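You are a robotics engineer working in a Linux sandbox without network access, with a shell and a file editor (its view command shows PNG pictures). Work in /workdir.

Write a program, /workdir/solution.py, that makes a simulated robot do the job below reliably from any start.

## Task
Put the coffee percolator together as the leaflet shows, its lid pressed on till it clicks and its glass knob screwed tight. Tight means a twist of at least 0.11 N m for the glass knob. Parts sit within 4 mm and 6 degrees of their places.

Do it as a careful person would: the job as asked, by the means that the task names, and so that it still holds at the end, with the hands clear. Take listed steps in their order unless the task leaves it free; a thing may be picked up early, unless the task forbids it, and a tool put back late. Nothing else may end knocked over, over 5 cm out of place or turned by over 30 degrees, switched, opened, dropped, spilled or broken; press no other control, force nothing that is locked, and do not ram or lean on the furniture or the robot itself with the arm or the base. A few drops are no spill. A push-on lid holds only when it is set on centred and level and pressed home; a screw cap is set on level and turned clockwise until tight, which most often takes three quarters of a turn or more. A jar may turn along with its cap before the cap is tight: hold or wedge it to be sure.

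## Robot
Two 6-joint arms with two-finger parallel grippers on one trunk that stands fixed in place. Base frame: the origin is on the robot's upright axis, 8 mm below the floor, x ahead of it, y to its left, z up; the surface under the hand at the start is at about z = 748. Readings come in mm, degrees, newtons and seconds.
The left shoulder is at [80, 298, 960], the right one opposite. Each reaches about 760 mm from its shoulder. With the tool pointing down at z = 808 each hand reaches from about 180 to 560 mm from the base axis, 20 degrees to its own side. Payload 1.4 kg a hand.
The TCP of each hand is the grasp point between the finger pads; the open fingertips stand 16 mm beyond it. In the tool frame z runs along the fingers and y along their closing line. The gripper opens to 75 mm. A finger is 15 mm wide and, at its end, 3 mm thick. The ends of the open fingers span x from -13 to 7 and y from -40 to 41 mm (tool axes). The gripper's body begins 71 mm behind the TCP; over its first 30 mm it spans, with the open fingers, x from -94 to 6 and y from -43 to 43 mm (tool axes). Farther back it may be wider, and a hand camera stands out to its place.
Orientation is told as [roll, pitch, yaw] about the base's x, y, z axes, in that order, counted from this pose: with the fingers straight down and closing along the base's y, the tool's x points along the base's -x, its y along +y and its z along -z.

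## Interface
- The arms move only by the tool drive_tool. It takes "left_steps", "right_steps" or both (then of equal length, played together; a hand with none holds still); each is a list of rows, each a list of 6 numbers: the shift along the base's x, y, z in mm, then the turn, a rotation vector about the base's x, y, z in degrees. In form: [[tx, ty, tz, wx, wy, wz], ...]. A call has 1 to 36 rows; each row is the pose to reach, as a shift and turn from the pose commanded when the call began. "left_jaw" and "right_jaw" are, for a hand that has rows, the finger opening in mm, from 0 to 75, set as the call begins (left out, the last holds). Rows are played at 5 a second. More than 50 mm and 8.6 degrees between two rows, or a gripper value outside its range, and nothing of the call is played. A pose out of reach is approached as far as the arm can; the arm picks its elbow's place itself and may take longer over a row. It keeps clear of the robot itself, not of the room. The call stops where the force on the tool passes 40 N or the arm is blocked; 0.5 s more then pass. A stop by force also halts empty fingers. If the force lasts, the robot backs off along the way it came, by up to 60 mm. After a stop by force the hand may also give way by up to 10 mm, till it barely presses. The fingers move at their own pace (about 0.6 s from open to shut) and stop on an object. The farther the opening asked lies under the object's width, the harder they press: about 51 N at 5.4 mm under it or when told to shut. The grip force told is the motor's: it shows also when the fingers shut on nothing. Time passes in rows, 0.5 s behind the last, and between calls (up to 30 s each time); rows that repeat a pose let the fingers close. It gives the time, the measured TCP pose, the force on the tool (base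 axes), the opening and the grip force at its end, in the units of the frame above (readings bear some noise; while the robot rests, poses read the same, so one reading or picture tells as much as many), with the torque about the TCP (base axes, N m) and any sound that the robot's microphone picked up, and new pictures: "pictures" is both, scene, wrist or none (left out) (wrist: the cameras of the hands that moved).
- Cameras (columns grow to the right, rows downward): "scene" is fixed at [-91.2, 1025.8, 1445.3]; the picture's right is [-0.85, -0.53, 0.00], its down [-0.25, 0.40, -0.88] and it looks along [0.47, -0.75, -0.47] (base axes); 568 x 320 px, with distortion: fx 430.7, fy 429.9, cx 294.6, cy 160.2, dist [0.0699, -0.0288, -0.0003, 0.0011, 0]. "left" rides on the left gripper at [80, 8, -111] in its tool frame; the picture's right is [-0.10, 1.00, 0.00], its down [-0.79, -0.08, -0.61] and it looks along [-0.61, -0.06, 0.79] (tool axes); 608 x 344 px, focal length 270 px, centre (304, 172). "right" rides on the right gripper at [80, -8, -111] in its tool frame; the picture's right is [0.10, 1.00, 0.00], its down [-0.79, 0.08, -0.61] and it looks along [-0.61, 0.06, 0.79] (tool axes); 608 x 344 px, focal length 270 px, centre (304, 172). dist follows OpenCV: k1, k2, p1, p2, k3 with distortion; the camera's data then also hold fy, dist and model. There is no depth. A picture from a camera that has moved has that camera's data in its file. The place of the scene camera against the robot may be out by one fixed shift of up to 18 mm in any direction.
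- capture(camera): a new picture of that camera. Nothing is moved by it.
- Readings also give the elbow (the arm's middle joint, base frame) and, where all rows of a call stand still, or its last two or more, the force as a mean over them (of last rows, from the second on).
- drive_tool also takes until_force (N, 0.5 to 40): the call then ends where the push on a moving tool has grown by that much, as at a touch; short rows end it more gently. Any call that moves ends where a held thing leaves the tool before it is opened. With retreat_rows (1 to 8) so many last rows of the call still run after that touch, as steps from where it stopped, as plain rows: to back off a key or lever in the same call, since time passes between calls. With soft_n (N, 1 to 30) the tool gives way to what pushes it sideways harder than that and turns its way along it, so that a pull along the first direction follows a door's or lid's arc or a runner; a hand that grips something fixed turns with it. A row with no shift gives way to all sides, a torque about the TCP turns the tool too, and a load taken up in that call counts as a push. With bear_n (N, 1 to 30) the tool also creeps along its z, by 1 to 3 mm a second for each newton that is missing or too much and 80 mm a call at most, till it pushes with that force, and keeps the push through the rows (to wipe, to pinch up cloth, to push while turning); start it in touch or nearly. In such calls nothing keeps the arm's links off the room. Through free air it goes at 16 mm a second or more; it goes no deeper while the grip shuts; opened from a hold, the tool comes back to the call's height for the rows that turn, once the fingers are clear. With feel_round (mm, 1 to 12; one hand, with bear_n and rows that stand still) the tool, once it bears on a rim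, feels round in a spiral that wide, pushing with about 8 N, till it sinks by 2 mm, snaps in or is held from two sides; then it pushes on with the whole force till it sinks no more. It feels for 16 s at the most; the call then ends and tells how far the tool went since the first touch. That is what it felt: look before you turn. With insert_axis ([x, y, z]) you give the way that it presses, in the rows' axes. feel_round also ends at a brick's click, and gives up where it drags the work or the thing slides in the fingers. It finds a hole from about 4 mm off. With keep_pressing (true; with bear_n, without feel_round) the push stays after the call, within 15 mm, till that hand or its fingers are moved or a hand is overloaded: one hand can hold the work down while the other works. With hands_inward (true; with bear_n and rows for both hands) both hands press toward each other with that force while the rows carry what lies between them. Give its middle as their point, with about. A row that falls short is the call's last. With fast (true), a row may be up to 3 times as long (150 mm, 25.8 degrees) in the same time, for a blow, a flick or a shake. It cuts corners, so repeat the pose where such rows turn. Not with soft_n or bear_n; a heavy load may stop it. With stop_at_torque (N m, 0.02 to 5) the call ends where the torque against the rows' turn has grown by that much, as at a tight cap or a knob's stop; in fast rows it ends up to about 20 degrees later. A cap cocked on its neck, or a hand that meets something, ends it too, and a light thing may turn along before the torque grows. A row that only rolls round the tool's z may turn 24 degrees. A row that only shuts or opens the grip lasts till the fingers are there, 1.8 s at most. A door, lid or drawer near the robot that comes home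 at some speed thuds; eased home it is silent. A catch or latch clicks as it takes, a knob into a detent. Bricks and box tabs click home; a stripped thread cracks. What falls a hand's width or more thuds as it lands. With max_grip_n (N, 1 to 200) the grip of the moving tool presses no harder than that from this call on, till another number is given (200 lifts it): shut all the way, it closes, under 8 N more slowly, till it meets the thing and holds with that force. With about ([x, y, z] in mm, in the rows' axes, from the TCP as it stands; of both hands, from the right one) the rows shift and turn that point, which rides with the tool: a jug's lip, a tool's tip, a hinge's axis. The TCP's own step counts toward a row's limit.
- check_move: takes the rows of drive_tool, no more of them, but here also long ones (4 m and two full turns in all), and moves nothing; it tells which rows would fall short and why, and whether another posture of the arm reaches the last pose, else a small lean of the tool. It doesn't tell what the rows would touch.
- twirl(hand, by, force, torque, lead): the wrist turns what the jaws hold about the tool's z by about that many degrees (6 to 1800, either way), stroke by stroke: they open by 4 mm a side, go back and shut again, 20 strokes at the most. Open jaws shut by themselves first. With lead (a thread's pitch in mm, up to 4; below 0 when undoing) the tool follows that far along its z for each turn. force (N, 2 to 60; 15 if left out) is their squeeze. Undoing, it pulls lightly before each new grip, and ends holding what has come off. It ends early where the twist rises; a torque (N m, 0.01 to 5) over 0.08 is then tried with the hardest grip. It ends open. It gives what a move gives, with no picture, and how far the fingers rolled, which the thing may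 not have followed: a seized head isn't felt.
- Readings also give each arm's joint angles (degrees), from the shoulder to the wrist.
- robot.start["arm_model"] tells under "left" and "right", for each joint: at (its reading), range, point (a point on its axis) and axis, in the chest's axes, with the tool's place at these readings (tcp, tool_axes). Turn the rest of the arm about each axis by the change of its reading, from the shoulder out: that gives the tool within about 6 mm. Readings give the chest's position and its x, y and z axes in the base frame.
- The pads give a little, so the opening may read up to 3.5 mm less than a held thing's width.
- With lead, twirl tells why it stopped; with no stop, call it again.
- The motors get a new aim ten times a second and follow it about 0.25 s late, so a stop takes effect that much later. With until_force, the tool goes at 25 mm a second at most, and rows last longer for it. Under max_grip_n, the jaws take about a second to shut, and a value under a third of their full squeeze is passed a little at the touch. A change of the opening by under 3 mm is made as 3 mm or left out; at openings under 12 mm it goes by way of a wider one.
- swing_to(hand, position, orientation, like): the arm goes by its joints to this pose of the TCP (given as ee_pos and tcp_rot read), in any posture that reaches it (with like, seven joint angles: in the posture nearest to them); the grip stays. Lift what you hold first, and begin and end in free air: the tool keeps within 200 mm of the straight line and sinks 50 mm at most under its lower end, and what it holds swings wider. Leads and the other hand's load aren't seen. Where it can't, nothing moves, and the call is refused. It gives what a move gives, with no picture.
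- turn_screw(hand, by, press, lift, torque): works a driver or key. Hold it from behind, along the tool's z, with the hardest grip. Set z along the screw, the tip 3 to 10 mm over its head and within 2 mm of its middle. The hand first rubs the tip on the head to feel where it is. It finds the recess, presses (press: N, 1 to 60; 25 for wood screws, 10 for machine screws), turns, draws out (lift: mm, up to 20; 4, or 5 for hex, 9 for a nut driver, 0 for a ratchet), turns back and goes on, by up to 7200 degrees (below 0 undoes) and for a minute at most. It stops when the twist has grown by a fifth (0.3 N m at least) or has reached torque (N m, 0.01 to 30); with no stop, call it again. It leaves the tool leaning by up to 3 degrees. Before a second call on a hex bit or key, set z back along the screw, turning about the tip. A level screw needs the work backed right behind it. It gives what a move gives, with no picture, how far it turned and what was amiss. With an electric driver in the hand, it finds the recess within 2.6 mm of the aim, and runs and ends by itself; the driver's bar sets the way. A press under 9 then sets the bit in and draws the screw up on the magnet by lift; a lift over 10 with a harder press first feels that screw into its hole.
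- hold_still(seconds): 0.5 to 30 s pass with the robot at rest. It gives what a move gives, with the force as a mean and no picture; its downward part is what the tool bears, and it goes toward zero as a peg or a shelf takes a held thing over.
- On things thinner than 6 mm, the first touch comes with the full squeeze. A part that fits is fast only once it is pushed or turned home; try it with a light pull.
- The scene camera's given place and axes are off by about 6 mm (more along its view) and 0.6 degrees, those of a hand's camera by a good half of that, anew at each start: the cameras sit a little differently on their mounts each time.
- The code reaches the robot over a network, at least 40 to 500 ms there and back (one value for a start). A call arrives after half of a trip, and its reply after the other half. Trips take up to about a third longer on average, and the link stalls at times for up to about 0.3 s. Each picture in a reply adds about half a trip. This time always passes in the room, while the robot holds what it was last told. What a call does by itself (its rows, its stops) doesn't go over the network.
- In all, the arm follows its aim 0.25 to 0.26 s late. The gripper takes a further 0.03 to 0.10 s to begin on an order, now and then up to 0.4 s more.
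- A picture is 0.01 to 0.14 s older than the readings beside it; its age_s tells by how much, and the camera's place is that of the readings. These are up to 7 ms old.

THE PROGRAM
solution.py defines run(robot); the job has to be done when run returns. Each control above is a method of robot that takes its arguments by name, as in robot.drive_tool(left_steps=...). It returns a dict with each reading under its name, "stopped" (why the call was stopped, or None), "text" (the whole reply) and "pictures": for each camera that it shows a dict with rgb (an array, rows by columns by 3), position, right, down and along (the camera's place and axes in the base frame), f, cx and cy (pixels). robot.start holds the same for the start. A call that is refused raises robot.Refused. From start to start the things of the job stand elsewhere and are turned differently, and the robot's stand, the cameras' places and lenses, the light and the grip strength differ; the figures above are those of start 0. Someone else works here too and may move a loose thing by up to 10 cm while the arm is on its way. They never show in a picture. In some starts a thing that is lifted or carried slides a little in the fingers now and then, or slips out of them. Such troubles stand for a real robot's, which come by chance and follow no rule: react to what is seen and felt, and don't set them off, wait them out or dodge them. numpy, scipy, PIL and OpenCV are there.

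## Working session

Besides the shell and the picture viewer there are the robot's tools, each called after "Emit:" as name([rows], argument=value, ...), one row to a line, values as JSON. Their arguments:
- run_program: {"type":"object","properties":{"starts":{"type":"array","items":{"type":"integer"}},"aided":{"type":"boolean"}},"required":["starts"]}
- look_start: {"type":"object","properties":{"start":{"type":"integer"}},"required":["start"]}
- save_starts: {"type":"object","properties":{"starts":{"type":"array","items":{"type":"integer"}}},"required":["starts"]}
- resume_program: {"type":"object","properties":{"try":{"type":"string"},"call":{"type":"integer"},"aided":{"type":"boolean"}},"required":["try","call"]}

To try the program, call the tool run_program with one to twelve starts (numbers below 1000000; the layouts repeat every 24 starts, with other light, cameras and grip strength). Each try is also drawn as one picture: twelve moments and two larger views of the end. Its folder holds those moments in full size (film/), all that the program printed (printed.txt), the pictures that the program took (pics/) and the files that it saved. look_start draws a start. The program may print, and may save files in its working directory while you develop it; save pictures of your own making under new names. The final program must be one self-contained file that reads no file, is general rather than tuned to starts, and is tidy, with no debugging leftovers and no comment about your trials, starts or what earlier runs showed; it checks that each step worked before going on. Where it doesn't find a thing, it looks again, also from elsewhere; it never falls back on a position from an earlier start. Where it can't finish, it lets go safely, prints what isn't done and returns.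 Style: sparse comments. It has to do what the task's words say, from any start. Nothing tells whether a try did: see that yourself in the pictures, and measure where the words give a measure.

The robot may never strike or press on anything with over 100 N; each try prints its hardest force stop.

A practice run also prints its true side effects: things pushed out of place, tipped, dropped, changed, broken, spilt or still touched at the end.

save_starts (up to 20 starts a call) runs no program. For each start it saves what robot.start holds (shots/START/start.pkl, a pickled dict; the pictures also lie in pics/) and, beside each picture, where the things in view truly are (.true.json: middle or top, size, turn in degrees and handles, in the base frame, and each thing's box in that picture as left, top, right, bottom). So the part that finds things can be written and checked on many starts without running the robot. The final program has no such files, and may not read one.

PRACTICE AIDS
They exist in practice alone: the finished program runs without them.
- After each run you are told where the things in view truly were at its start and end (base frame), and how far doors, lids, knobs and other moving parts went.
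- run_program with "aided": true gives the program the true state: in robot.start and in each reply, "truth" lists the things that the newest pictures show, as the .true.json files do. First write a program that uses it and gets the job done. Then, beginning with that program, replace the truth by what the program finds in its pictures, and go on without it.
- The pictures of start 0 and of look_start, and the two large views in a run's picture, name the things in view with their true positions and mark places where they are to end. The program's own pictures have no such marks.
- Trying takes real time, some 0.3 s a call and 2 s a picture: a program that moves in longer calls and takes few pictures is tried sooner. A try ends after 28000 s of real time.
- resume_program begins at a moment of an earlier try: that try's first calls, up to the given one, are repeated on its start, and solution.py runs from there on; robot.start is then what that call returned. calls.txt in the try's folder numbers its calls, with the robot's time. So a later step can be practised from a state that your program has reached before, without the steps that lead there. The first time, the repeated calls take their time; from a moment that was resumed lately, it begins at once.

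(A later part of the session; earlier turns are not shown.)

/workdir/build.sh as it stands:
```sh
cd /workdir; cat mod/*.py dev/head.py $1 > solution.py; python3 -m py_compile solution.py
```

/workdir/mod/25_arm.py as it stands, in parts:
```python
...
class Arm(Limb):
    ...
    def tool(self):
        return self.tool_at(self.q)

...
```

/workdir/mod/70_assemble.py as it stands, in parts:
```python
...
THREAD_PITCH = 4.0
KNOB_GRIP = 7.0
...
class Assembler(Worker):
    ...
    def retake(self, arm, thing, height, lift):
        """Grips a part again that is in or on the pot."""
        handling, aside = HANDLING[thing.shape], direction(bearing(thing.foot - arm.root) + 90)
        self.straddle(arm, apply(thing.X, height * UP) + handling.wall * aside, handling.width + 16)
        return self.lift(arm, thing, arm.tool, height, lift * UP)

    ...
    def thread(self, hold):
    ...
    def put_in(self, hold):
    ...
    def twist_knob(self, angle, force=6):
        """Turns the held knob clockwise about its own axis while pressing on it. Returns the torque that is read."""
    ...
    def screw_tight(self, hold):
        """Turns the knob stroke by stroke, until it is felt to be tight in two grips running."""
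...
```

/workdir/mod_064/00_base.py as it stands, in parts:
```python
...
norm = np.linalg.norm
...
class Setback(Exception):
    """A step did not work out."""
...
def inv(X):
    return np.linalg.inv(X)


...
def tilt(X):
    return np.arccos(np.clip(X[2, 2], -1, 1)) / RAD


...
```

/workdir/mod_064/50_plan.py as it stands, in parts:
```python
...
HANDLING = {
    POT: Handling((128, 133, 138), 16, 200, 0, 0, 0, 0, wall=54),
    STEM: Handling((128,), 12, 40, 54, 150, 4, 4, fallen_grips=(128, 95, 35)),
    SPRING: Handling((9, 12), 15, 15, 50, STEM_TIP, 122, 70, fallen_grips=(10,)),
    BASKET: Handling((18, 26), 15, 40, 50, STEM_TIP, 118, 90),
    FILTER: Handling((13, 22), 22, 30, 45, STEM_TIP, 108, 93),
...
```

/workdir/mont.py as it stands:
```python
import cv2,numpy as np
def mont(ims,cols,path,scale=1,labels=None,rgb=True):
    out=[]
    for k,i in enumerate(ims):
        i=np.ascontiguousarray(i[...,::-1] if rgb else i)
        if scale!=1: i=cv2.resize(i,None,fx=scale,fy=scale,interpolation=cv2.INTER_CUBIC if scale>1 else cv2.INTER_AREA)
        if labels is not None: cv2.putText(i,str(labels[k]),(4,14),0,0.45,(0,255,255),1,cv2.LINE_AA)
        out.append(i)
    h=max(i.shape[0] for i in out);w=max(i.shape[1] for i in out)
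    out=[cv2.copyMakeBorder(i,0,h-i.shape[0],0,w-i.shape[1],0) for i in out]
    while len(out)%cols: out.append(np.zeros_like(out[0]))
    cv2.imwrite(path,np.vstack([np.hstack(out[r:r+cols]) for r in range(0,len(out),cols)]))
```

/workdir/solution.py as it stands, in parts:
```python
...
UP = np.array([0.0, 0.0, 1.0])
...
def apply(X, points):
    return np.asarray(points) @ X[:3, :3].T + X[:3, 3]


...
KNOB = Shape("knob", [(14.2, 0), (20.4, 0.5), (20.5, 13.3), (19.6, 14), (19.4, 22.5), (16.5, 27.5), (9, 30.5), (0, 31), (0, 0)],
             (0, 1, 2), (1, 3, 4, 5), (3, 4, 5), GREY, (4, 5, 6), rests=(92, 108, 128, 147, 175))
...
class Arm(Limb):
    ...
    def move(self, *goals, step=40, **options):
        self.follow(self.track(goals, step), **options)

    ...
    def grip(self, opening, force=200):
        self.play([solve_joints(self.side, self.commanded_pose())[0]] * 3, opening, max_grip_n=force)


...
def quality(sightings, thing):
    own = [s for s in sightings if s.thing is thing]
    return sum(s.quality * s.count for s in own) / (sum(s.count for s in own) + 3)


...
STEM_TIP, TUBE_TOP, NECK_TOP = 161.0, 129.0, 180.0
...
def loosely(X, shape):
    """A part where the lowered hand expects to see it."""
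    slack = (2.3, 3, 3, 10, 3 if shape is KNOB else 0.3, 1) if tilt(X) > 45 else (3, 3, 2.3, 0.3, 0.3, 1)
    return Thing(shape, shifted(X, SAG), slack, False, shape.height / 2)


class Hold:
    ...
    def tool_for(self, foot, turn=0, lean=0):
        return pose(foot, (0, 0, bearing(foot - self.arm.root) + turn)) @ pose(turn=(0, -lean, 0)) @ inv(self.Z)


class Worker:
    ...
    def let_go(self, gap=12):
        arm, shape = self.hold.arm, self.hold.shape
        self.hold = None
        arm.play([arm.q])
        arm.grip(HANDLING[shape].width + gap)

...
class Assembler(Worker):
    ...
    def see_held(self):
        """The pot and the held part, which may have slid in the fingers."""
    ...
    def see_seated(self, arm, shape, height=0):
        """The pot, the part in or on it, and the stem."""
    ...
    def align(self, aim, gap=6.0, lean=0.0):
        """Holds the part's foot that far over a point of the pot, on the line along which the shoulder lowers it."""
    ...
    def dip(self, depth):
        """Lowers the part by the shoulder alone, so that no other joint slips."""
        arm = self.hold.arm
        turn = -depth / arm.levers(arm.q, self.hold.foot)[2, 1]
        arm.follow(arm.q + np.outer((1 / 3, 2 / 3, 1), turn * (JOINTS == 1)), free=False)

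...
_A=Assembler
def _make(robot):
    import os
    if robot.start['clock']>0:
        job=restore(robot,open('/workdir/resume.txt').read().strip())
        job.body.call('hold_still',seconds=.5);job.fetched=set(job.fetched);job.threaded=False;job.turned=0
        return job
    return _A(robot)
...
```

View /workdir/runs/072_start528/film.png

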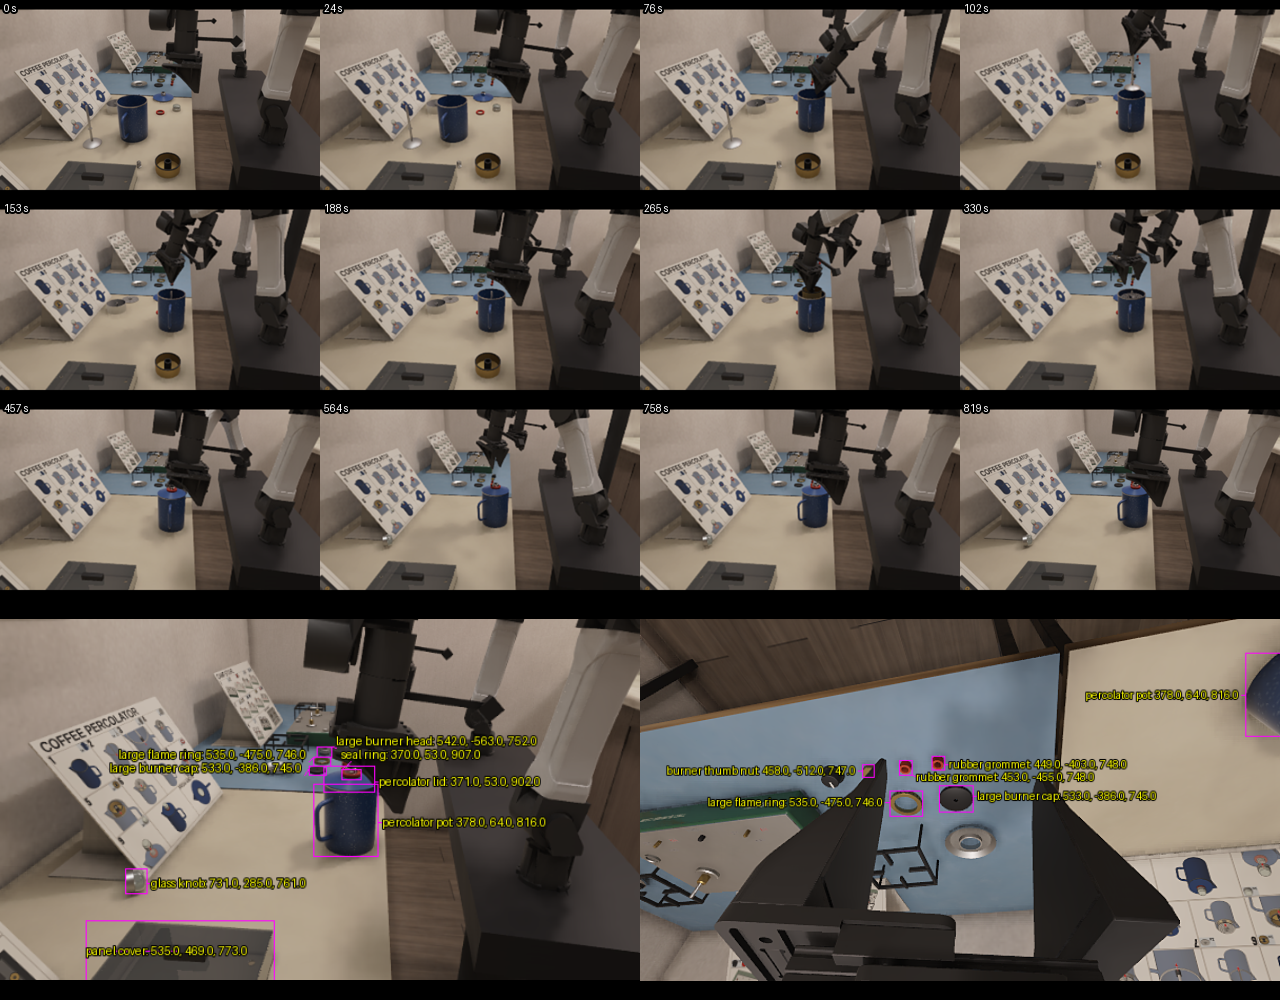

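```bash
cd /workdir && grep " pick " runs/072_start528/log.txt; cat dev/sh.py; python3 dev/sh.py 072_start528 14,17,28,31 f
```

```text
#14 pick [(0.45, 119)] [4.06 4.78 4.56] [ 46.96  24.27 -23.71]
#17 pick [(0.42, 119)] [4.25 5.89 3.88] [ 47.73  22.38 -24.17]
#28 pick [(0.46, 119)] [1.65 3.74 4.64] [ 44.17  21.25 -24.15]
#31 pick [(0.41, 124)] [1.77 2.93 5.28] [ 45.42  19.49 -22.41]
import sys,glob,cv2;sys.path.insert(0,'/workdir')
from mont import mont
d=sorted(glob.glob('/workdir/runs/'+sys.argv[1]))[-1]
ids=[]
for a in sys.argv[2].split(','):
    b=a.split('-');ids+=range(int(b[0]),int(b[-1])+1)
F=[f for i in ids for f in glob.glob(d+'/my/%03d_*'%i)]
mode=sys.argv[3] if len(sys.argv)>3 else 'c'
ims=[cv2.imread(f) for f in F];lab=[f.split('/')[-1][:-4] for f in F]
if mode=='f': mont(ims,2,'/workdir/pics/m.png',.5,lab,False)
elif mode=='z': mont([i[208:,348:868] for i in ims],min(3,len(ims)),'/workdir/pics/m.png',1,lab,False)
else: mont([i[168:,348:868] for i in ims],min(5,len(ims)),'/workdir/pics/m.png',.6,lab,False)
```

View /workdir/pics/m.png

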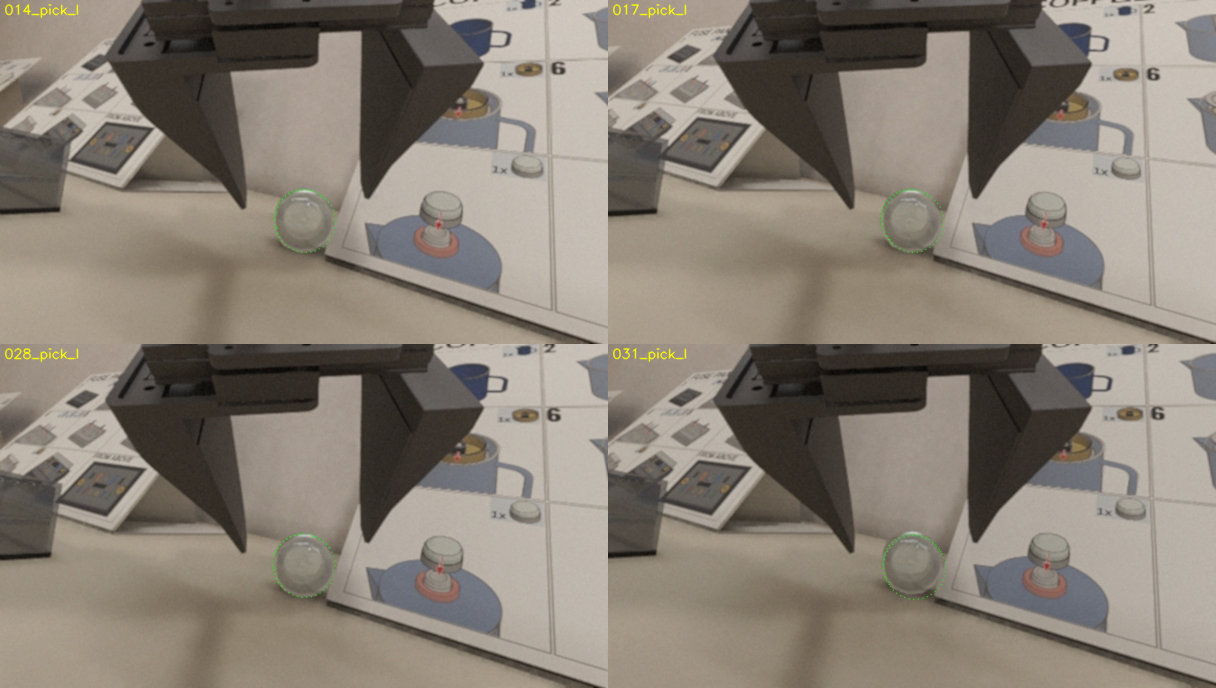

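```bash
cd /workdir && python3 - <<'EOF'
from dev.ed import sub
sub('60','''        thing, earlier = loosely(noted.X, shape), []
        for step''','''        thing, earlier, enough = loosely(noted.X, shape), [], 0.33 if shape is KNOB and noted.fallen else 0.45
        for step''')
sub('60','''            if quality(found[-1:], thing) < 0.45:
                views = views[-1:]''','''            if quality(found[-1:], thing) < enough:
                views = views[-1:]''')
sub('60','''            if quality(found[-1:], thing) < 0.45:
                scene.things.pop''','''            if quality(found[-1:], thing) < enough:
                scene.things.pop''')
EOF
cat > dev/cock.py <<'EOF'
_put=_A.put_knob
_first=[True]
def _cocked(self,hold):
    if not _first:
        return _put(self,hold)
    _first.pop()
    self.dip(self.align(NECK_TOP*UP+np.array([2.,1,0]),8,12)[1]+7)
    pot,k=self.see_held()
    hold.arm.move(hold.tool_for(apply(pot.X,173*UP)),step=4,free=False)
    self.see_held()
    self.threaded,self.turned=True,0
_A.put_knob=_cocked
EOF
sh build.sh dev/cock.py; sed -i 's/job.fetched=set(job.fetched)/job.fetched=set(job.fetched);job.threaded=False;job.turned=0/' solution.py
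```

```text
(no output)
```

Emit:
resume_program(try="067_start528", call=310, aided=true)

```text
start 528: the program ran to its end; ended at 685 s after 126 calls; force stops 0; side effects: none; picture: runs/073_start528/film.png
truly, at the start (base frame, mm): percolator pot middle [516.0, 197.0, 816.0], turned 87.0 degrees; pump stem middle [650.0, 265.0, 820.0], turned -135.0 degrees; stem spring middle [445.0, 356.0, 751.0], turned 36.0 degrees; coffee basket middle [665.0, -7.0, 761.0], turned 87.0 degrees; mesh filter middle [353.0, 350.0, 758.0], turned -1.0 degrees; spreader plate middle [641.0, -140.0, 748.0], turned 65.0 degrees; seal ring middle [449.0, -15.0, 745.0], turned -97.0 degrees; percolator lid middle [466.0, -188.0, 760.0], turned 129.0 degrees; glass knob middle [376.0, -59.0, 757.0], turned -144.0 degrees; rubber grommet middle [449.0, -403.0, 748.0], turned -86.0 degrees; rubber grommet middle [453.0, -455.0, 748.0], turned -86.0 degrees; burner thumb nut middle [458.0, -512.0, 747.0], turned -86.0 degrees; large burner cap middle [533.0, -386.0, 745.0], turned -86.0 degrees; cover thumb nut middle [356.0, 511.0, 747.0], turned -86.0 degrees; large flame ring middle [535.0, -475.0, 746.0], turned -86.0 degrees; panel cover middle [535.0, 469.0, 773.0], turned 4.0 degrees
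truly, at the end (base frame, mm): percolator pot middle [382.0, 104.0, 816.0], turned 82.0 degrees; spreader plate middle [381.0, 90.0, 878.0], turned 88.0 degrees; seal ring middle [381.0, 90.0, 907.0], turned -105.0 degrees; percolator lid middle [381.0, 91.0, 902.0], turned 137.0 degrees; glass knob middle [381.0, 91.0, 927.0], turned -138.0 degrees; rubber grommet middle [449.0, -403.0, 748.0], turned -86.0 degrees; rubber grommet middle [453.0, -455.0, 748.0], turned -86.0 degrees; burner thumb nut middle [458.0, -512.0, 747.0], turned -86.0 degrees; panel cover middle [535.0, 469.0, 773.0], turned 4.0 degrees; large burner cap middle [533.0, -386.0, 745.0], turned -86.0 degrees; large flame ring middle [535.0, -475.0, 746.0], turned -86.0 degrees; large burner head middle [542.0, -563.0, 752.0], turned -86.0 degrees
The percolator is assembled.
```

```bash
cd /workdir && d=$(ls -d runs/* | tail -1); sed -e 's/\[(.*)\]//g' $d/log.txt | grep -v "fallen? knob 0.[123]" | cut -c1-150 | head -70
```

```text
== ck 311 knob 465.6
== ck 311 over pot 465.6
#1#2 held knob [  2.9  -1.6 213.3] t0.4  T[  2.1  -0.7 214. ] t1 
#3#4 held knob [  2.5   1.1 187.8] t12.2  T[  0.1  -1.7 184. ] t12 
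#5#6 held knob [  2.1   0.7 179.6] t10.3  T[  0.1  -1.7 176. ] t10 
#7#8 held knob [  0.9   1.1 176.8] t0.9  T[ -0.9   1.3 178. ] t1 
#9#10 held knob [  0.8   1.  176.8] t1.0  T[ -0.9   1.3 178. ] t0 
 twist 45 6 [0.33, -0.02, 0.09] [-1.3, -7.4, 3.5]
#11#12 seat knob [ -0.    0.4 176.8] t0.7  T[  0.1   0.3 178. ] t0 
 twist 45 6 [0.06, -0.01, 0.03] [1.1, 1.9, 4.7]
 twist 45 6 [-0.17, 0.12, 0.07] [-2.7, -4.6, 3.5]
#13#14 seat knob [  0.    0.5 176.3] t1.4  T[  0.1   0.3 177. ] t0 
 twist 45 6 [0.05, -0.02, 0.09] [0.1, 1.9, 2.4]
 twist 45 6 [-0.15, 0.16, 0.04] [-2.0, -4.8, 4.0]
#15#16 seat knob [ -0.    0.6 174.7] t0.4  T[  0.1   0.3 176. ] t0 
 twist 45 6 [0.05, -0.05, 0.09] [0.0, 0.4, 2.2]
 twist 45 6 [0.07, 0.1, 0.11] [-1.8, -5.1, 4.0]
#17#18 seat knob [  0.    0.6 174.1] t1.2  T[  0.1   0.3 175. ] t0 
 twist 45 6 [0.11, -0.02, 0.06] [1.7, 1.3, 3.6]
 twist 45 6 [0.06, 0.05, 0.05] [-2.5, -6.2, 4.1]
#19#20 seat knob [  0.    0.  173.5] t0.3  T[  0.1   0.3 174. ] t0 
 twist 45 6 [0.04, 0.01, 0.04] [1.3, 1.2, 2.6]
 twist 45 6 [0.02, 0.06, 0.04] [-1.6, -5.6, 3.7]
#21#22 seat knob [  0.    0.4 172.3] t1.2  T[  0.1   0.3 173. ] t0 
 twist 15 6 [0.04, -0.05, 0.06] [3.3, 3.8, 6.6]
 twist 15 6 [0.01, 0.08, 0.08] [4.1, 3.4, 6.0]
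 twist 15 6 [0.08, -0.02, 0.06] [0.1, 0.1, 2.5]
 twist 15 6 [0.09, 0.13, 0.07] [-2.3, -5.1, 5.0]
 twist 15 6 [0.11, 0.04, 0.11] [-3.1, -4.9, 4.7]
 twist 15 6 [0.02, 0.1, 0.07] [-2.7, -3.9, 4.4]
#23#24 seat knob [  0.    0.2 171.4] t1.1  T[  0.1   0.3 172. ] t0 
 twist 15 6 [0.05, -0.06, 0.07] [3.6, 4.3, 6.1]
 twist 15 6 [0.02, 0.08, 0.11] [3.9, 4.5, 6.2]
 twist 15 6 [0.05, 0.0, 0.05] [2.2, 0.5, 3.5]
 twist 15 6 [-0.03, 0.03, 0.1] [-1.4, -2.5, 4.6]
 twist 15 6 [0.14, -0.04, 0.09] [-2.9, -5.8, 5.5]
 twist 15 6 [0.05, 0.09, 0.06] [-2.6, -5.1, 4.1]
#25#26 seat knob [ -0.1   0.3 170.3] t1.2  T[  0.1   0.3 171. ] t0 
 twist 15 6 [-0.01, -0.1, 0.1] [3.8, 4.1, 6.5]
 twist 15 6 [0.0, -0.02, 0.12] [4.5, 4.1, 6.4]
 twist 15 6 [0.01, -0.01, 0.11] [2.8, 1.6, 4.7]
 twist 15 6 [0.0, -0.02, 0.26] [-2.0, -5.1, 4.2]
 twist 6 16 [0.1, 0.0, 0.2] [-1.7, -5.1, 16.1]
 twist 6 22 [0.07, 0.1, 0.29] [-0.9, -4.1, 20.9]
#27#28 seat knob [  0.4  -0.6 169.5] t0.4  T[  0.9   0.2 170. ] t0 
 twist 6 16 [0.09, -0.01, 0.25] [2.9, 2.4, 13.9]
 twist 6 22 [0.07, 0.08, 0.33] [3.4, 0.8, 18.6]
== ck 427 settle 663.5
#29#30 seat knob [  0.8   0.1 169.9] t1.0  T[  0.9   0.2 170. ] t0 
END ['stem', 'spring', 'basket', 'filter', 'plate', 'lid', 'seal ring', 'knob'] 685.2 436
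```

```bash
cd /workdir && cat > dev/cock.py <<'EOF'
_put=_A.put_knob
_first=[True]
def _cocked(self,hold):
    if not _first:
        return _put(self,hold)
    _first.pop()
    self.dip(self.align(NECK_TOP*UP+np.array([2.,2,0]),8,12)[1]+13)
    pot,k=self.see_held()
    self.let_go(17)
    pot,k,_=self.see_seated(hold.arm,KNOB)
    hold.arm.move(hold.tool_for(k.foot+3*UP),step=4,free=False)
    hold.arm.grip(0,25);self.hold=hold
    self.threaded,self.turned=True,0
_A.put_knob=_cocked
EOF
sh build.sh dev/cock.py; sed -i 's/job.fetched=set(job.fetched)/job.fetched=set(job.fetched);job.threaded=False;job.turned=0/' solution.py
```

```text
(no output)
```

Emit:
resume_program(try="067_start528", call=310, aided=true)

```text
start 528: the program ran to its end; ended at 696 s after 141 calls; force stops 0; side effects: none; picture: runs/074_start528/film.png
truly, at the start (base frame, mm): percolator pot middle [516.0, 197.0, 816.0], turned 87.0 degrees; pump stem middle [650.0, 265.0, 820.0], turned -135.0 degrees; stem spring middle [445.0, 356.0, 751.0], turned 36.0 degrees; coffee basket middle [665.0, -7.0, 761.0], turned 87.0 degrees; mesh filter middle [353.0, 350.0, 758.0], turned -1.0 degrees; spreader plate middle [641.0, -140.0, 748.0], turned 65.0 degrees; seal ring middle [449.0, -15.0, 745.0], turned -97.0 degrees; percolator lid middle [466.0, -188.0, 760.0], turned 129.0 degrees; glass knob middle [376.0, -59.0, 757.0], turned -144.0 degrees; rubber grommet middle [449.0, -403.0, 748.0], turned -86.0 degrees; rubber grommet middle [453.0, -455.0, 748.0], turned -86.0 degrees; burner thumb nut middle [458.0, -512.0, 747.0], turned -86.0 degrees; large burner cap middle [533.0, -386.0, 745.0], turned -86.0 degrees; cover thumb nut middle [356.0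, 511.0, 747.0], turned -86.0 degrees; large flame ring middle [535.0, -475.0, 746.0], turned -86.0 degrees; panel cover middle [535.0, 469.0, 773.0], turned 4.0 degrees
truly, at the end (base frame, mm): percolator pot middle [378.0, 100.0, 816.0], turned 80.0 degrees; seal ring middle [375.0, 88.0, 907.0], turned -107.0 degrees; percolator lid middle [375.0, 88.0, 902.0], turned 135.0 degrees; glass knob middle [375.0, 88.0, 927.0], turned -133.0 degrees; rubber grommet middle [449.0, -403.0, 748.0], turned -86.0 degrees; rubber grommet middle [453.0, -455.0, 748.0], turned -86.0 degrees; burner thumb nut middle [458.0, -512.0, 747.0], turned -86.0 degrees; panel cover middle [535.0, 469.0, 773.0], turned 4.0 degrees; large burner cap middle [533.0, -386.0, 745.0], turned -86.0 degrees; large flame ring middle [535.0, -475.0, 746.0], turned -86.0 degrees; large burner head middle [542.0, -563.0, 752.0], turned -86.0 degrees
The percolator is assembled.
```

```bash
cd /workdir && d=$(ls -d runs/* | tail -1); sed -e 's/\[(.*)\]//g' $d/log.txt | grep -v "fallen? knob 0.[123]" | cut -c1-150 | head -30
```

```text
== ck 311 knob 465.6
== ck 311 over pot 465.6
#1#2 held knob [  2.9  -1.7 213.3] t0.4  T[  2.1  -0.7 214. ] t1 
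#3#4 held knob [  3.    2.7 187.8] t12.3  T[  0.1   0.3 184. ] t12 
#5#6 held knob [  1.4   0.8 179.9] t8.3  T[  0.1   0.3 177. ] t8 
#7#8 seat knob [  0.5   0.7 164.8] t0.4  T[ -0.9   0.3 178. ] t0 
#9#10 seat knob [  0.4   0.6 177.2] t1.2  T[ -0.9   0.3 178. ] t0 
#11#12 held knob [  1.1   1.  176.8] t1.1  T[ -0.9   1.3 178. ] t0 
 twist 45 6 [0.19, 0.04, 0.1] [-3.4, -6.6, 4.5]
#13#14 seat knob [ -0.    0.8 177. ] t1.4  T[ -0.9   1.3 178. ] t0 
 twist 45 6 [0.02, -0.01, 0.14] [0.7, -2.3, 3.3]
 twist 45 6 [-0.04, 0.15, 0.09] [-2.4, -5.8, 4.4]
#15#16 seat knob [  0.1   0.1 176.3] t0.4  T[ -0.9   1.3 177. ] t0 
 twist 45 6 [0.09, -0.05, 0.09] [0.5, 0.9, 3.3]
 twist 45 6 [0.21, -0.04, 0.11] [-2.1, -5.6, 3.4]
#17#18 seat knob [  0.1  -0.  175.4] t0.4  T[ -0.9   1.3 176. ] t0 
 twist 45 6 [0.08, 0.04, 0.08] [2.2, 1.6, 3.5]
 twist 45 6 [0.08, 0.06, 0.08] [-1.2, -4.7, 4.0]
#19#20 seat knob [  0.    0.5 174.1] t1.1  T[ -0.9   1.3 175. ] t0 
 twist 45 6 [0.03, -0.05, 0.08] [2.8, 2.0, 5.3]
 twist 45 6 [0.03, 0.13, 0.06] [-1.2, -5.7, 5.2]
#21#22 seat knob [  0.1   0.4 173.2] t1.1  T[ -0.9   1.3 174. ] t0 
 twist 45 6 [0.03, -0.09, 0.08] [1.3, 0.0, 2.1]
 twist 45 6 [0.03, 0.18, 0.06] [-2.0, -5.9, 3.6]
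#23#24 seat knob [  0.1   0.4 172.2] t0.9  T[ -0.9   1.3 173. ] t0 
 twist 15 6 [-0.01, 0.0, 0.07] [4.2, 3.9, 6.1]
 twist 15 6 [0.01, 0.0, 0.06] [2.5, 2.6, 4.3]
 twist 15 6 [0.02, 0.02, 0.09] [2.0, 2.1, 4.4]
 twist 15 6 [0.02, 0.01, 0.09] [-0.7, -3.3, 5.6]
 twist 15 6 [0.1, 0.07, 0.08] [-2.1, -5.1, 4.5]
```

```bash
cd /workdir && cat runs/066_start534/printed.txt; ls runs/066_start534/pics | grep png | sed 's/.png//;s/_left/l/;s/_right/r/' | tail -75 | tr '\n' ' '; cat dev/pm.py
```

```text
Setback: stopped in row 5 (left hand): the held thing left the tool; the commanded pose is now the measured one
Setback: the knob is not to be seen in its place
Setback: the knob is not to be seen in its place
Setback: the knob does not get tight
Setback: the knob does not get tight
The percolator is assembled.
514r 517r 524r 530r 531l 545r 546l 560r 561l 575r 576l 590r 591l 598r 599l 616r 617l 622r 623l 628l 630l 632l 634l 637l 639l 641r 643r 645r 647r 649r 651r 655r 656l 674r 675l 680r 681l 686l 689l 691l 693l 695l 697l 699r 701r 703r 705r 707r 709r 714r 715l 721r 722l 729r 730l 754r 755l 779r 780l 805r 806l 831r 832l 849r 850l 874r 875l 900r 901l 925r 926l 951r 952l 975r 976l import glob,sys,cv2,numpy as np
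d='runs/'+sys.argv[1];mode=sys.argv[2];tiles=[]
for n in sys.argv[3:]:
    f=[f for f in glob.glob(d+'/pics/*.png') if int(f.split('/')[-1].split('_')[0])==int(n)]
    if not f: print('no',n);continue
    im=cv2.imread(f[0])[::-1,::-1];h,w=im.shape[:2]
    if mode=='c': im=cv2.resize(im[h//2-90:h//2+70,w//2-100:w//2+100],None,fx=1.6,fy=1.6,interpolation=cv2.INTER_CUBIC)
    im=im.copy();cv2.putText(im,f[0].split('/')[-1][:-4],(4,16),0,.6,(0,255,255),1);tiles.append(im)
k=4 if mode=='c' else 2
while len(tiles)%k: tiles.append(0*tiles[0])
cv2.imwrite('pics/m.png',np.vstack([np.hstack(tiles[i:i+k]) for i in range(0,len(tiles),k)]))
```

```bash
cd /workdir && python3 dev/pm.py 066_start534 c 530 531 545 546 560 561 575 576 590 591 598 599 616 617 622 623 655 656 680 681 721 722 975 976
```

```text
(no output)
```

View /workdir/pics/m.png

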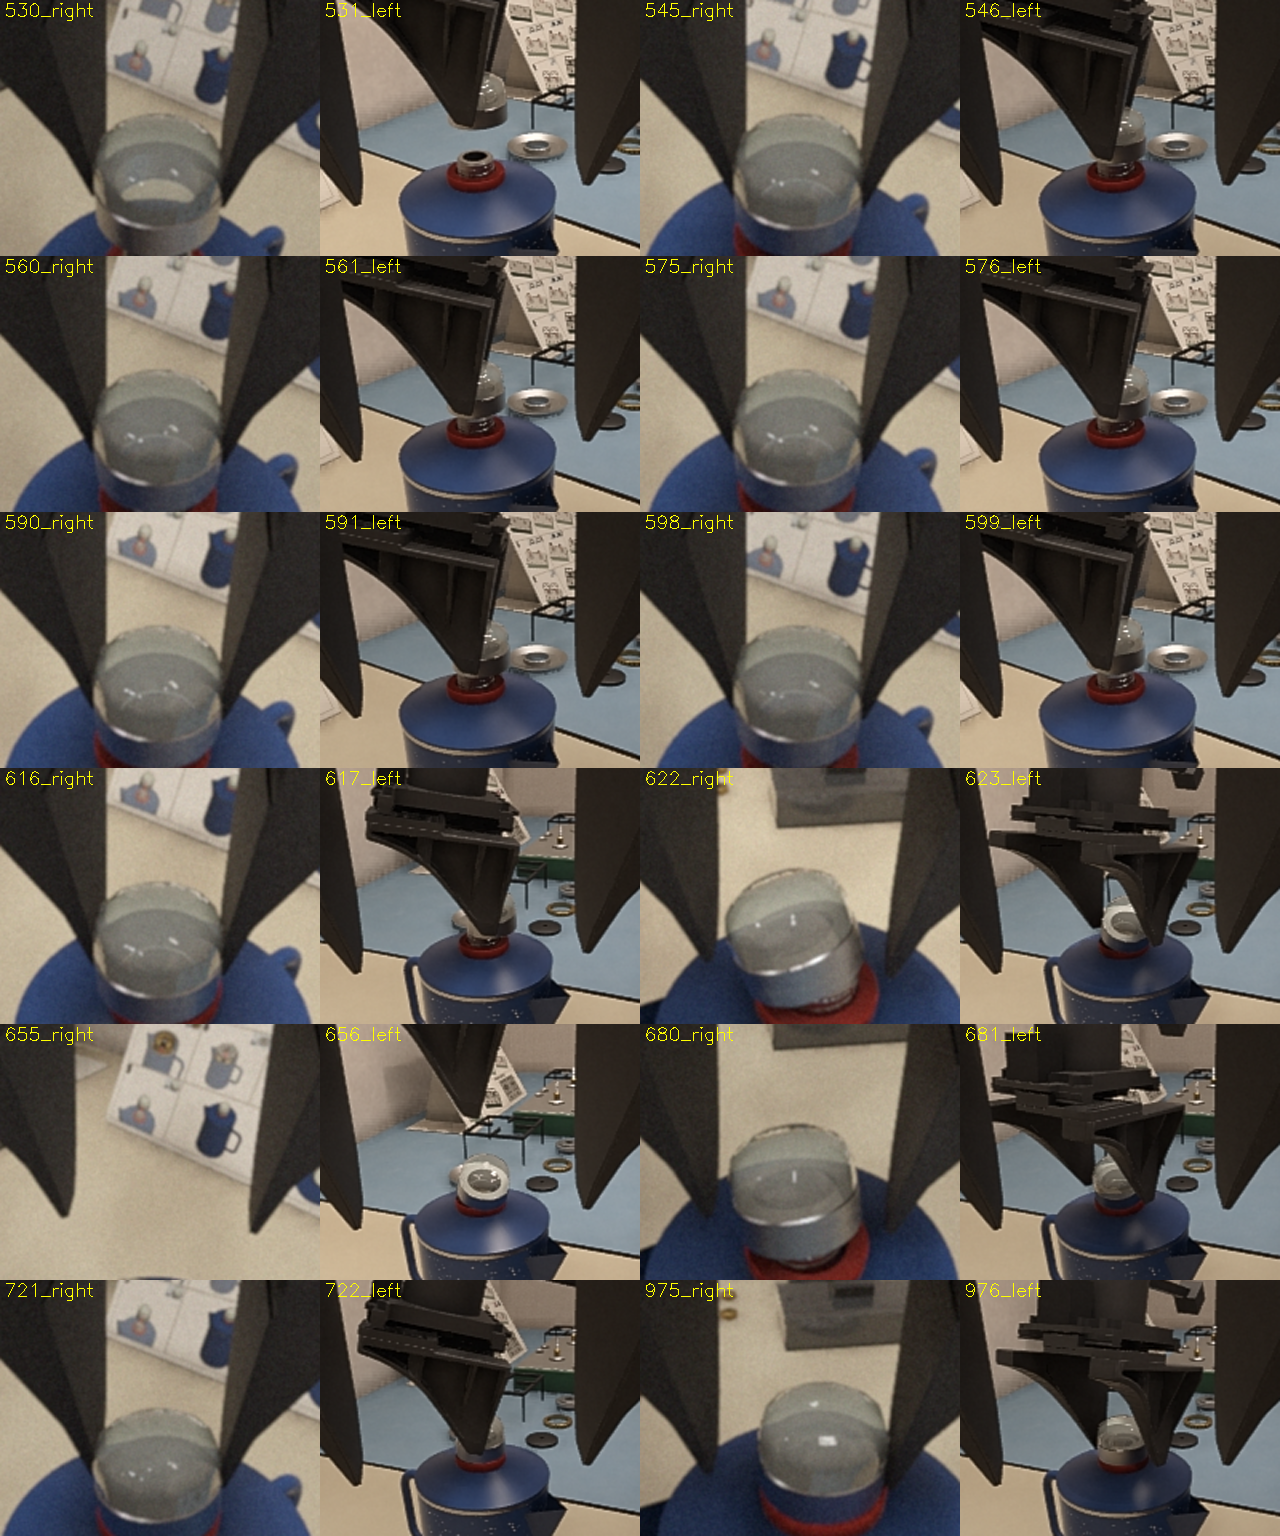

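```bash
cd /workdir && python3 - <<'EOF'
from dev.ed import sub
sub('70','''        self.clicked = self.threaded = self.tight = False
        self.torques, self.turned = [], 0
''','''        self.clicked = self.tight = False
        self.torques = []
''')
sub('70','''THREAD_PITCH = 4.0
''','')
sub('70','''            pot, knob = self.see_held()
            seat = inv(pot.X) @ knob.X
            if norm(seat[:2, 3]) < 1.7 + 0.2 * attempt and seat[2, 3] < NECK_TOP - 0.8 + 0.2 * attempt and tilt(seat) < 4:
                self.threaded, self.turned = True, 0
                return
            self.dip(-9)
        raise Setback("the knob does not go on squarely")
''','''            seat = self.held_in_pot()
            if norm(seat[:2, 3]) < 1.7 + 0.2 * attempt and seat[2, 3] < NECK_TOP - 0.8 + 0.2 * attempt and tilt(seat) < 4:
                return
            self.dip(-9)
        raise Setback("the knob does not go on squarely")

    def mend_knob(self, hold):
        """Tries with a light pull whether the thread has caught. Screws on if so, and otherwise starts afresh."""
        before = self.held_in_pot()
        self.dip(-7)
        if self.held_in_pot()[2, 3] > before[2, 3] + 3:
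            self.put_in(hold)
        else:
            self.dip(hold.arm.tool[2, 3] - hold.taken_at[2, 3])
            self.screw_tight(hold)
''')
sub('70','''    def see_seated(self, arm''','''    def held_in_pot(self):
        pot, held = self.see_held()
        return inv(pot.X) @ held.X

    def see_seated(self, arm''')
sub('70','''            elif shape is KNOB and not self.threaded:
                self.put_in(self.retake(arm, part, KNOB_GRIP, 14))
            elif shape is KNOB and (amiss or not self.tight):
                self.screw_tight(self.retake(arm, part, KNOB_GRIP, 0))
''','''            elif shape is KNOB and (amiss or not self.tight):
                self.mend_knob(self.retake(arm, part, KNOB_GRIP, 0))
''')
sub('70','''                    self.turned += now - turn
''','')
sub('70','''        pot, knob = self.see_held()
        height = apply(inv(pot.X), knob.foot)[2]
        now,''','''        height = self.held_in_pot()[2, 3]
        now,''')
sub('70','''            height = apply(inv(pot.X), knob.foot)[2]
            if height < HANDLING[KNOB].let_go - THREAD_PITCH * self.turned / 360 - 4.5:  # It fell past the thread.
                self.threaded = False
                return
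''','''            before, height = height, apply(inv(pot.X), knob.foot)[2]
            if height < before - 5 or tilt(inv(pot.X) @ knob.X) > 8:  # It is not on the thread.
                return
''')
sub('70','''            self.hold = hold
        raise Setback("the knob does not get tight")
''','''            self.hold = hold
        self.let_go(17)
''')
sub('70','range(1200 // (turns[0]','range(1000 // (turns[0]')
EOF
cat > dev/cock.py <<'EOF'
_put=_A.put_knob
_first=[True]
def _cocked(self,hold):
    if not _first:
        return _put(self,hold)
    _first.pop()
    self.dip(self.align(NECK_TOP*UP+np.array([1.,4.5,0]),5)[1]+7)
_A.put_knob=_cocked
_tw=_A.screw_tight
_n=[0]
def _short(self,hold):
    _n[0]+=1
    if _n[0]==2:
        self.twist_knob(30);self.let_go(17);return
    return _tw(self,hold)
_A.screw_tight=_short
EOF
sh build.sh dev/cock.py; sed -n '/def screw_tight/,/def fit_part/p' mod/70_assemble.py
```

```text
    def screw_tight(self, hold):
        """Turns the knob stroke by stroke, until it is felt to be tight in two grips running."""
        arm, self.tight = hold.arm, False
        hold.taken_at, foot = arm.tool, apply(arm.tool, hold.foot)
        turns = [turn for turn in range(45, -46, -15) if abs(turn) < 20 or strain(arm, hold.tool_for(foot, turn)) < 4]
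        self.watch(arm, *(hold.tool_for(foot, turn) for turn in turns))
        height = self.held_in_pot()[2, 3]
        now, torques, stiff, felt = 0, self.torques, False, 0
        for _ in range(1000 // (turns[0] - turns[-1])):
            for turn in [turn for turn in turns if turn < now and (height < HANDLING[KNOB].sits + 2.5 or turn in (0, turns[-1]))]:
                if not stiff:
                    torques.append(self.twist_knob(now - turn))
                elif self.tighten(np.median(torques) + TIGHT):
                    felt += 1
                    break
                now, stiff, felt = turn, not stiff and torques[-1] > np.median(torques) + TIGHT / 2, 0
            self.let_go(17)
            if felt == 2:
                self.tight = True
                return
            foot = apply(arm.tool, hold.foot)
            turns = [turn for turn in turns if turn < 20 or arm.joints_for(hold.tool_for(foot, turn)) is not None]
            arm.move(*(hold.tool_for(foot, turn) for turn in turns[::-1] if turn > now or turn == turns[0]), step=100)
            now = turns[0]
            pot, knob, _ = self.see_seated(arm, KNOB, height)
            before, height = height, apply(inv(pot.X), knob.foot)[2]
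            if height < before - 5 or tilt(inv(pot.X) @ knob.X) > 8:  # It is not on the thread.
                return
            arm.nudge(hold.tool_for(knob.foot + (KNOB_GRIP - hold.height) * UP, now), hold.foot, (1, 1, 1.5, 2, 2, 8))
            arm.grip(0, HANDLING[KNOB].force)
            self.hold = hold
        self.let_go(17)

    def fit_part(self, shape, again):
```

Emit:
resume_program(try="067_start528", call=310, aided=true)

```text
start 528: the program ran to its end; ended at 690 s after 131 calls; force stops 0; side effects: none; picture: runs/075_start528/film.png
truly, at the start (base frame, mm): percolator pot middle [516.0, 197.0, 816.0], turned 87.0 degrees; pump stem middle [650.0, 265.0, 820.0], turned -135.0 degrees; stem spring middle [445.0, 356.0, 751.0], turned 36.0 degrees; coffee basket middle [665.0, -7.0, 761.0], turned 87.0 degrees; mesh filter middle [353.0, 350.0, 758.0], turned -1.0 degrees; spreader plate middle [641.0, -140.0, 748.0], turned 65.0 degrees; seal ring middle [449.0, -15.0, 745.0], turned -97.0 degrees; percolator lid middle [466.0, -188.0, 760.0], turned 129.0 degrees; glass knob middle [376.0, -59.0, 757.0], turned -144.0 degrees; rubber grommet middle [449.0, -403.0, 748.0], turned -86.0 degrees; rubber grommet middle [453.0, -455.0, 748.0], turned -86.0 degrees; burner thumb nut middle [458.0, -512.0, 747.0], turned -86.0 degrees; large burner cap middle [533.0, -386.0, 745.0], turned -86.0 degrees; cover thumb nut middle [356.0, 511.0, 747.0], turned -86.0 degrees; large flame ring middle [535.0, -475.0, 746.0], turned -86.0 degrees; panel cover middle [535.0, 469.0, 773.0], turned 4.0 degrees
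truly, at the end (base frame, mm): percolator pot middle [384.0, 105.0, 816.0], turned 84.0 degrees; spreader plate middle [383.0, 90.0, 878.0], turned 90.0 degrees; seal ring middle [382.0, 93.0, 907.0], turned -94.0 degrees; percolator lid middle [382.0, 92.0, 902.0], turned 141.0 degrees; glass knob middle [382.0, 92.0, 927.0], turned -164.0 degrees; rubber grommet middle [449.0, -403.0, 748.0], turned -86.0 degrees; rubber grommet middle [453.0, -455.0, 748.0], turned -86.0 degrees; burner thumb nut middle [458.0, -512.0, 747.0], turned -86.0 degrees; panel cover middle [535.0, 469.0, 773.0], turned 4.0 degrees; large burner cap middle [533.0, -386.0, 745.0], turned -86.0 degrees; large flame ring middle [535.0, -475.0, 746.0], turned -86.0 degrees; large burner head middle [542.0, -563.0, 752.0], turned -86.0 degrees
The percolator is assembled.
```

```bash
cd /workdir && d=$(ls -d runs/* | tail -1); sed -e 's/\[(.*)\]//g' $d/log.txt | grep -v "fallen? knob 0.[123]" | cut -c1-130 | head -50
```

```text
== ck 311 knob 465.6
== ck 311 over pot 465.6
#1#2 held knob [  2.9  -1.6 213.3] t0.4  T[  2.1  -0.7 214. ] t1 
#3#4 held knob [  1.   5. 183.] t0.3  T[  0.1   5.3 185. ] t0 
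#5#6 held knob [  0.8   4.8 178.6] t0.3  T[  0.1   5.3 180. ] t1 
 twist 45 6 [-0.02, 0.12, 0.08] [-2.2, -5.5, 4.2]
#7#8 seat knob [ -0.    0.8 177.3] t1.4  T[  0.1   0.3 178. ] t0 
 twist 45 6 [0.0, -0.08, 0.12] [-1.6, -2.3, 4.0]
 twist 45 6 [-0.19, 0.12, 0.07] [-1.7, -4.9, 4.7]
#9#10 seat knob [ -0.    0.2 176.6] t0.4  T[  0.1   0.3 177. ] t0 
 twist 45 6 [0.07, -0.02, 0.06] [2.6, 2.2, 5.3]
 twist 45 6 [-0.11, 0.09, 0.07] [-2.2, -5.4, 4.0]
#11#12 seat knob [  0.    0.3 175.6] t0.4  T[  0.1   0.3 176. ] t0 
 twist 45 6 [0.07, -0.02, 0.06] [0.6, 0.9, 3.1]
 twist 45 6 [0.05, 0.01, 0.04] [-2.7, -6.5, 4.2]
#13#14 seat knob [ -0.1   0.8 174.3] t1.1  T[  0.1   0.3 175. ] t0 
 twist 45 6 [-0.03, -0.01, 0.1] [3.5, 3.1, 6.7]
 twist 45 6 [0.11, -0.07, 0.08] [-3.3, -5.4, 3.3]
#15#16 seat knob [ -0.    0.8 173.3] t1.2  T[  0.1   0.3 174. ] t0 
 twist 45 6 [0.05, -0.08, 0.07] [0.0, 0.2, 3.2]
 twist 45 6 [-0.08, 0.1, 0.03] [-2.5, -4.8, 3.7]
#17#18 seat knob [  0.2  -0.2 172.2] t0.2  T[  0.1   0.3 173. ] t0 
 twist 15 6 [0.05, -0.04, 0.11] [4.0, 2.6, 5.8]
 twist 15 6 [0.08, 0.03, 0.07] [2.8, 4.2, 5.1]
 twist 15 6 [0.12, 0.03, 0.08] [-0.8, -2.2, 3.1]
 twist 15 6 [-0.03, -0.04, 0.11] [-2.6, -5.4, 4.5]
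 twist 15 6 [0.11, -0.04, 0.02] [-2.0, -4.9, 4.7]
 twist 15 6 [-0.03, 0.12, 0.06] [-1.7, -5.4, 4.8]
#19#20 seat knob [  0.2   0.2 171.5] t0.9  T[  0.1   0.3 172. ] t0 
 twist 15 6 [0.11, 0.03, 0.12] [3.9, 4.7, 6.5]
 twist 15 6 [0.04, 0.12, 0.06] [4.2, 4.7, 5.8]
 twist 15 6 [0.04, 0.03, 0.09] [2.1, 0.1, 3.6]
 twist 15 6 [-0.07, 0.08, 0.09] [-2.3, -4.0, 5.1]
 twist 15 6 [0.08, 0.08, 0.08] [-2.6, -4.7, 6.4]
 twist 15 6 [-0.05, 0.1, 0.09] [-2.7, -6.0, 4.8]
#21#22 seat knob [ -0.1   0.2 170.7] t0.9  T[  0.1   0.3 171. ] t0 
 twist 15 6 [0.11, 0.04, 0.09] [3.6, 2.9, 6.9]
 twist 15 6 [0.05, 0.06, 0.09] [4.1, 2.8, 6.2]
 twist 15 6 [0.03, 0.05, 0.07] [1.1, 1.4, 5.0]
 twist 15 6 [0.16, -0.01, 0.08] [-2.7, -5.9, 5.0]
 twist 15 6 [0.24, -0.01, 0.08] [-3.4, -6.8, 4.3]
 twist 15 6 [-0.19, 0.13, 0.23] [-1.7, -2.8, 5.5]
#23#24 seat knob [  0.2  -0.2 170.2] t0.5  T[ -0.1   1.3 170. ] t0 
 twist 6 16 [0.07, -0.01, 0.29] [1.9, 1.3, 14.1]
#25#26 seat knob [  0.2  -0.2 170.1] t0.6  T[ -0.6   0.2 170. ] t0 
 twist 6 16 [0.07, -0.04, 0.32] [3.0, 2.6, 14.0]
== ck 432 settle 668.4
#27#28 seat knob [  0.7   0.1 169.9] t0.8  T[ -0.6   0.2 170. ] t0 
END ['stem', 'spring', 'basket', 'filter', 'plate', 'lid', 'seal ring', 'knob'] 690.2 441
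```

```bash
cd /workdir && cat > dev/cock.py <<'EOF'
_put=_A.put_knob
_first=[True]
def _cocked(self,hold):
    if not _first:
        return _put(self,hold)
    _first.pop()
    self.dip(self.align(NECK_TOP*UP+np.array([5.,7.5,0]),5)[1]+4)
_A.put_knob=_cocked
_tw=_A.screw_tight
_n=[0]
def _short(self,hold):
    _n[0]+=1
    if _n[0]==1:
        self.let_go(17);return
    if _n[0]==2:
        self.twist_knob(30);self.let_go(17);return
    return _tw(self,hold)
_A.screw_tight=_short
EOF
sh build.sh dev/cock.py
```

```text
(no output)
```

Emit:
resume_program(try="067_start528", call=310, aided=true)

```text
start 528: the program ran to its end; ended at 1139 s after 360 calls; force stops 0; side effects: none; picture: runs/076_start528/film.png
truly, at the start (base frame, mm): percolator pot middle [516.0, 197.0, 816.0], turned 87.0 degrees; pump stem middle [650.0, 265.0, 820.0], turned -135.0 degrees; stem spring middle [445.0, 356.0, 751.0], turned 36.0 degrees; coffee basket middle [665.0, -7.0, 761.0], turned 87.0 degrees; mesh filter middle [353.0, 350.0, 758.0], turned -1.0 degrees; spreader plate middle [641.0, -140.0, 748.0], turned 65.0 degrees; seal ring middle [449.0, -15.0, 745.0], turned -97.0 degrees; percolator lid middle [466.0, -188.0, 760.0], turned 129.0 degrees; glass knob middle [376.0, -59.0, 757.0], turned -144.0 degrees; rubber grommet middle [449.0, -403.0, 748.0], turned -86.0 degrees; rubber grommet middle [453.0, -455.0, 748.0], turned -86.0 degrees; burner thumb nut middle [458.0, -512.0, 747.0], turned -86.0 degrees; large burner cap middle [533.0, -386.0, 745.0], turned -86.0 degrees; cover thumb nut middle [356.0, 511.0, 747.0], turned -86.0 degrees; large flame ring middle [535.0, -475.0, 746.0], turned -86.0 degrees; panel cover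 middle [535.0, 469.0, 773.0], turned 4.0 degrees
truly, at the end (base frame, mm): percolator pot middle [386.0, 105.0, 816.0], turned 67.0 degrees; spreader plate middle [379.0, 93.0, 878.0], turned 73.0 degrees; seal ring middle [381.0, 93.0, 907.0], turned -149.0 degrees; percolator lid middle [381.0, 93.0, 902.0], turned 124.0 degrees; glass knob middle [381.0, 93.0, 927.0], turned -112.0 degrees; rubber grommet middle [449.0, -403.0, 748.0], turned -86.0 degrees; rubber grommet middle [453.0, -455.0, 748.0], turned -86.0 degrees; burner thumb nut middle [458.0, -512.0, 747.0], turned -86.0 degrees; panel cover middle [535.0, 469.0, 773.0], turned 4.0 degrees; large burner cap middle [533.0, -386.0, 745.0], turned -86.0 degrees; large flame ring middle [535.0, -475.0, 746.0], turned -86.0 degrees; large burner head middle [542.0, -563.0, 752.0], turned -86.0 degrees
Setback: the knob is not to be seen in its place
Setback: the knob is not where it was
Setback: the knob is not where it was
The percolator is assembled.
```

```bash
cd /workdir && d=$(ls -d runs/* | tail -1); sed -e 's/\[(.*)\]//g' $d/log.txt | grep -v "fallen? knob 0.[123]" | grep -v "twist [14]5" | cut -c1-130 | head -50
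```

```text
== ck 311 knob 465.6
== ck 311 over pot 465.6
#1#2 held knob [  2.8  -1.7 213.3] t0.2  T[  2.1  -0.7 214. ] t1 
#3#4 held knob [  5.    8.5 183.6] t0.3  T[  4.1   8.3 185. ] t0 
#5#6 held knob [  6.    8.1 184.5] t0.7  T[  5.1   8.3 186. ] t1 
#7#8 held knob [  5.2   7.2 184.3] t0.6  T[  4.1   7.3 186. ] t1 
  ! 328 heard: thud
== ck 328 settle 479.2
#9#10 seat knob [ -0.9  -0.2 169.7] t1.0  T[121.1 131.3  -8. ] t93 
#11#12 seat knob [ -2.   -0.3 169.9] t22.0  T[121.1 131.3  -8. ] t93 
#13#14 seat knob [ -9.9   4.5 185.2] t15.3  T[121.1 131.3  -8. ] t93 
#15#16 seat knob [  0.6  -2.  201.8] t11.2  T[121.1 131.3  -8. ] t93 
#17#18 seat knob [ -1.9  -0.6 210.5] t6.4  T[121.1 131.3  -8. ] t93 
 grip 24.6 23.5
#19#20 held knob [  2.3  -1.9 157.7] t22.6  T[120.8 131.2  -8. ] t93 
#21#22 held knob [  2.4  -2.  157.8] t23.8  T[120.8 131.2  -8. ] t93 
 twist 30 6 [0.0, -0.03, 0.22] [-3.0, 0.6, 4.0]
#23#24 seat knob [ -0.7   0.2 169.2] t1.0  T[120.7 130.8  -8. ] t93 
#25#26 seat knob [ -2.9   1.5 171.7] t11.4  T[120.7 130.8  -8. ] t93 
#27#28 seat knob [ -6.    3.8 181.1] t4.1  T[120.7 130.8  -8. ] t93 
#29#30 seat knob [  2.3  -3.3 204.4] t7.0  T[120.7 130.8  -8. ] t93 
#31#32 seat knob [  1.2  -2.7 205.4] t5.6  T[120.7 130.8  -8. ] t93 
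SETBACK the knob is not to be seen in its place
  find pot 0.33 [381.28  88.06 740.45] 0.43
  find knob 0.25 [505.44 221.54 740.36] 0.41
  fallen? knob 0.44 0.47 [501. 220. 760.] -145
  fallen? knob 0.45 0.47 [501. 220. 760.] -146
table 740.3 handle 72 ([385.0, 102.0, 816.0], [741.0, 891.0], 'yaw', 74.0, 'tilt', 0)
== ck 384 knob 564.9
#33#34 seat seal [ -0.6   0.3 161.9] t0.2  T[ -1.3  -0.2 162. ] t0 
#35#36 seat seal [ -0.6   0.  162.2] t1.0  T[ -1.3  -0.2 162. ] t0 
knob left cost 0.0 pitch 24.0 h 3.5 t 590.8
#37 pick  [4.19 0.84 5.05] [ 26.42  -2.35 -44.73]
SETBACK the knob is not where it was
  find pot 0.34 [381.79  87.85 740.57] 0.41
  find knob 0.28 [506.34 221.67 740.28] 0.42
  fallen? knob 0.42 0.47 [502. 220. 760.] -136
  fallen? knob 0.48 0.47 [502. 220. 759.] -145
  fallen? knob 0.49 0.48 [501. 219. 759.] -145
table 740.17 handle 72 ([385.0, 102.0, 816.0], [741.0, 891.0], 'yaw', 74.0, 'tilt', 0)
== ck 417 knob 637.0
#38#39 seat seal [ -0.7   0.1 161.9] t0.5  T[ -1.3  -0.2 162. ] t0 
stand up knob [1000, 251] ([502.0, 220.0, 761.0], [733.0, 789.0], 'yaw', 120.0, 'tilt', 93)
knob left cost 71.17 pitch 15.0 h 7 t 665.9
#40 pick  [ 3.51 -0.18  2.26] [  4.89 -17.41 -50.91]
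#41 pick  [ 3.52 -0.22  1.86] [-0.03 -0.   -0.2 ]
 grip 38.9 25.0
 stand 179.37 [510.35 225.49 775.13] -44.78 2
  find knob 0.22 [509.56 212.98 740.25] 0.39
  fallen? knob 0.52 0.47 [507. 209. 760.] -93
```

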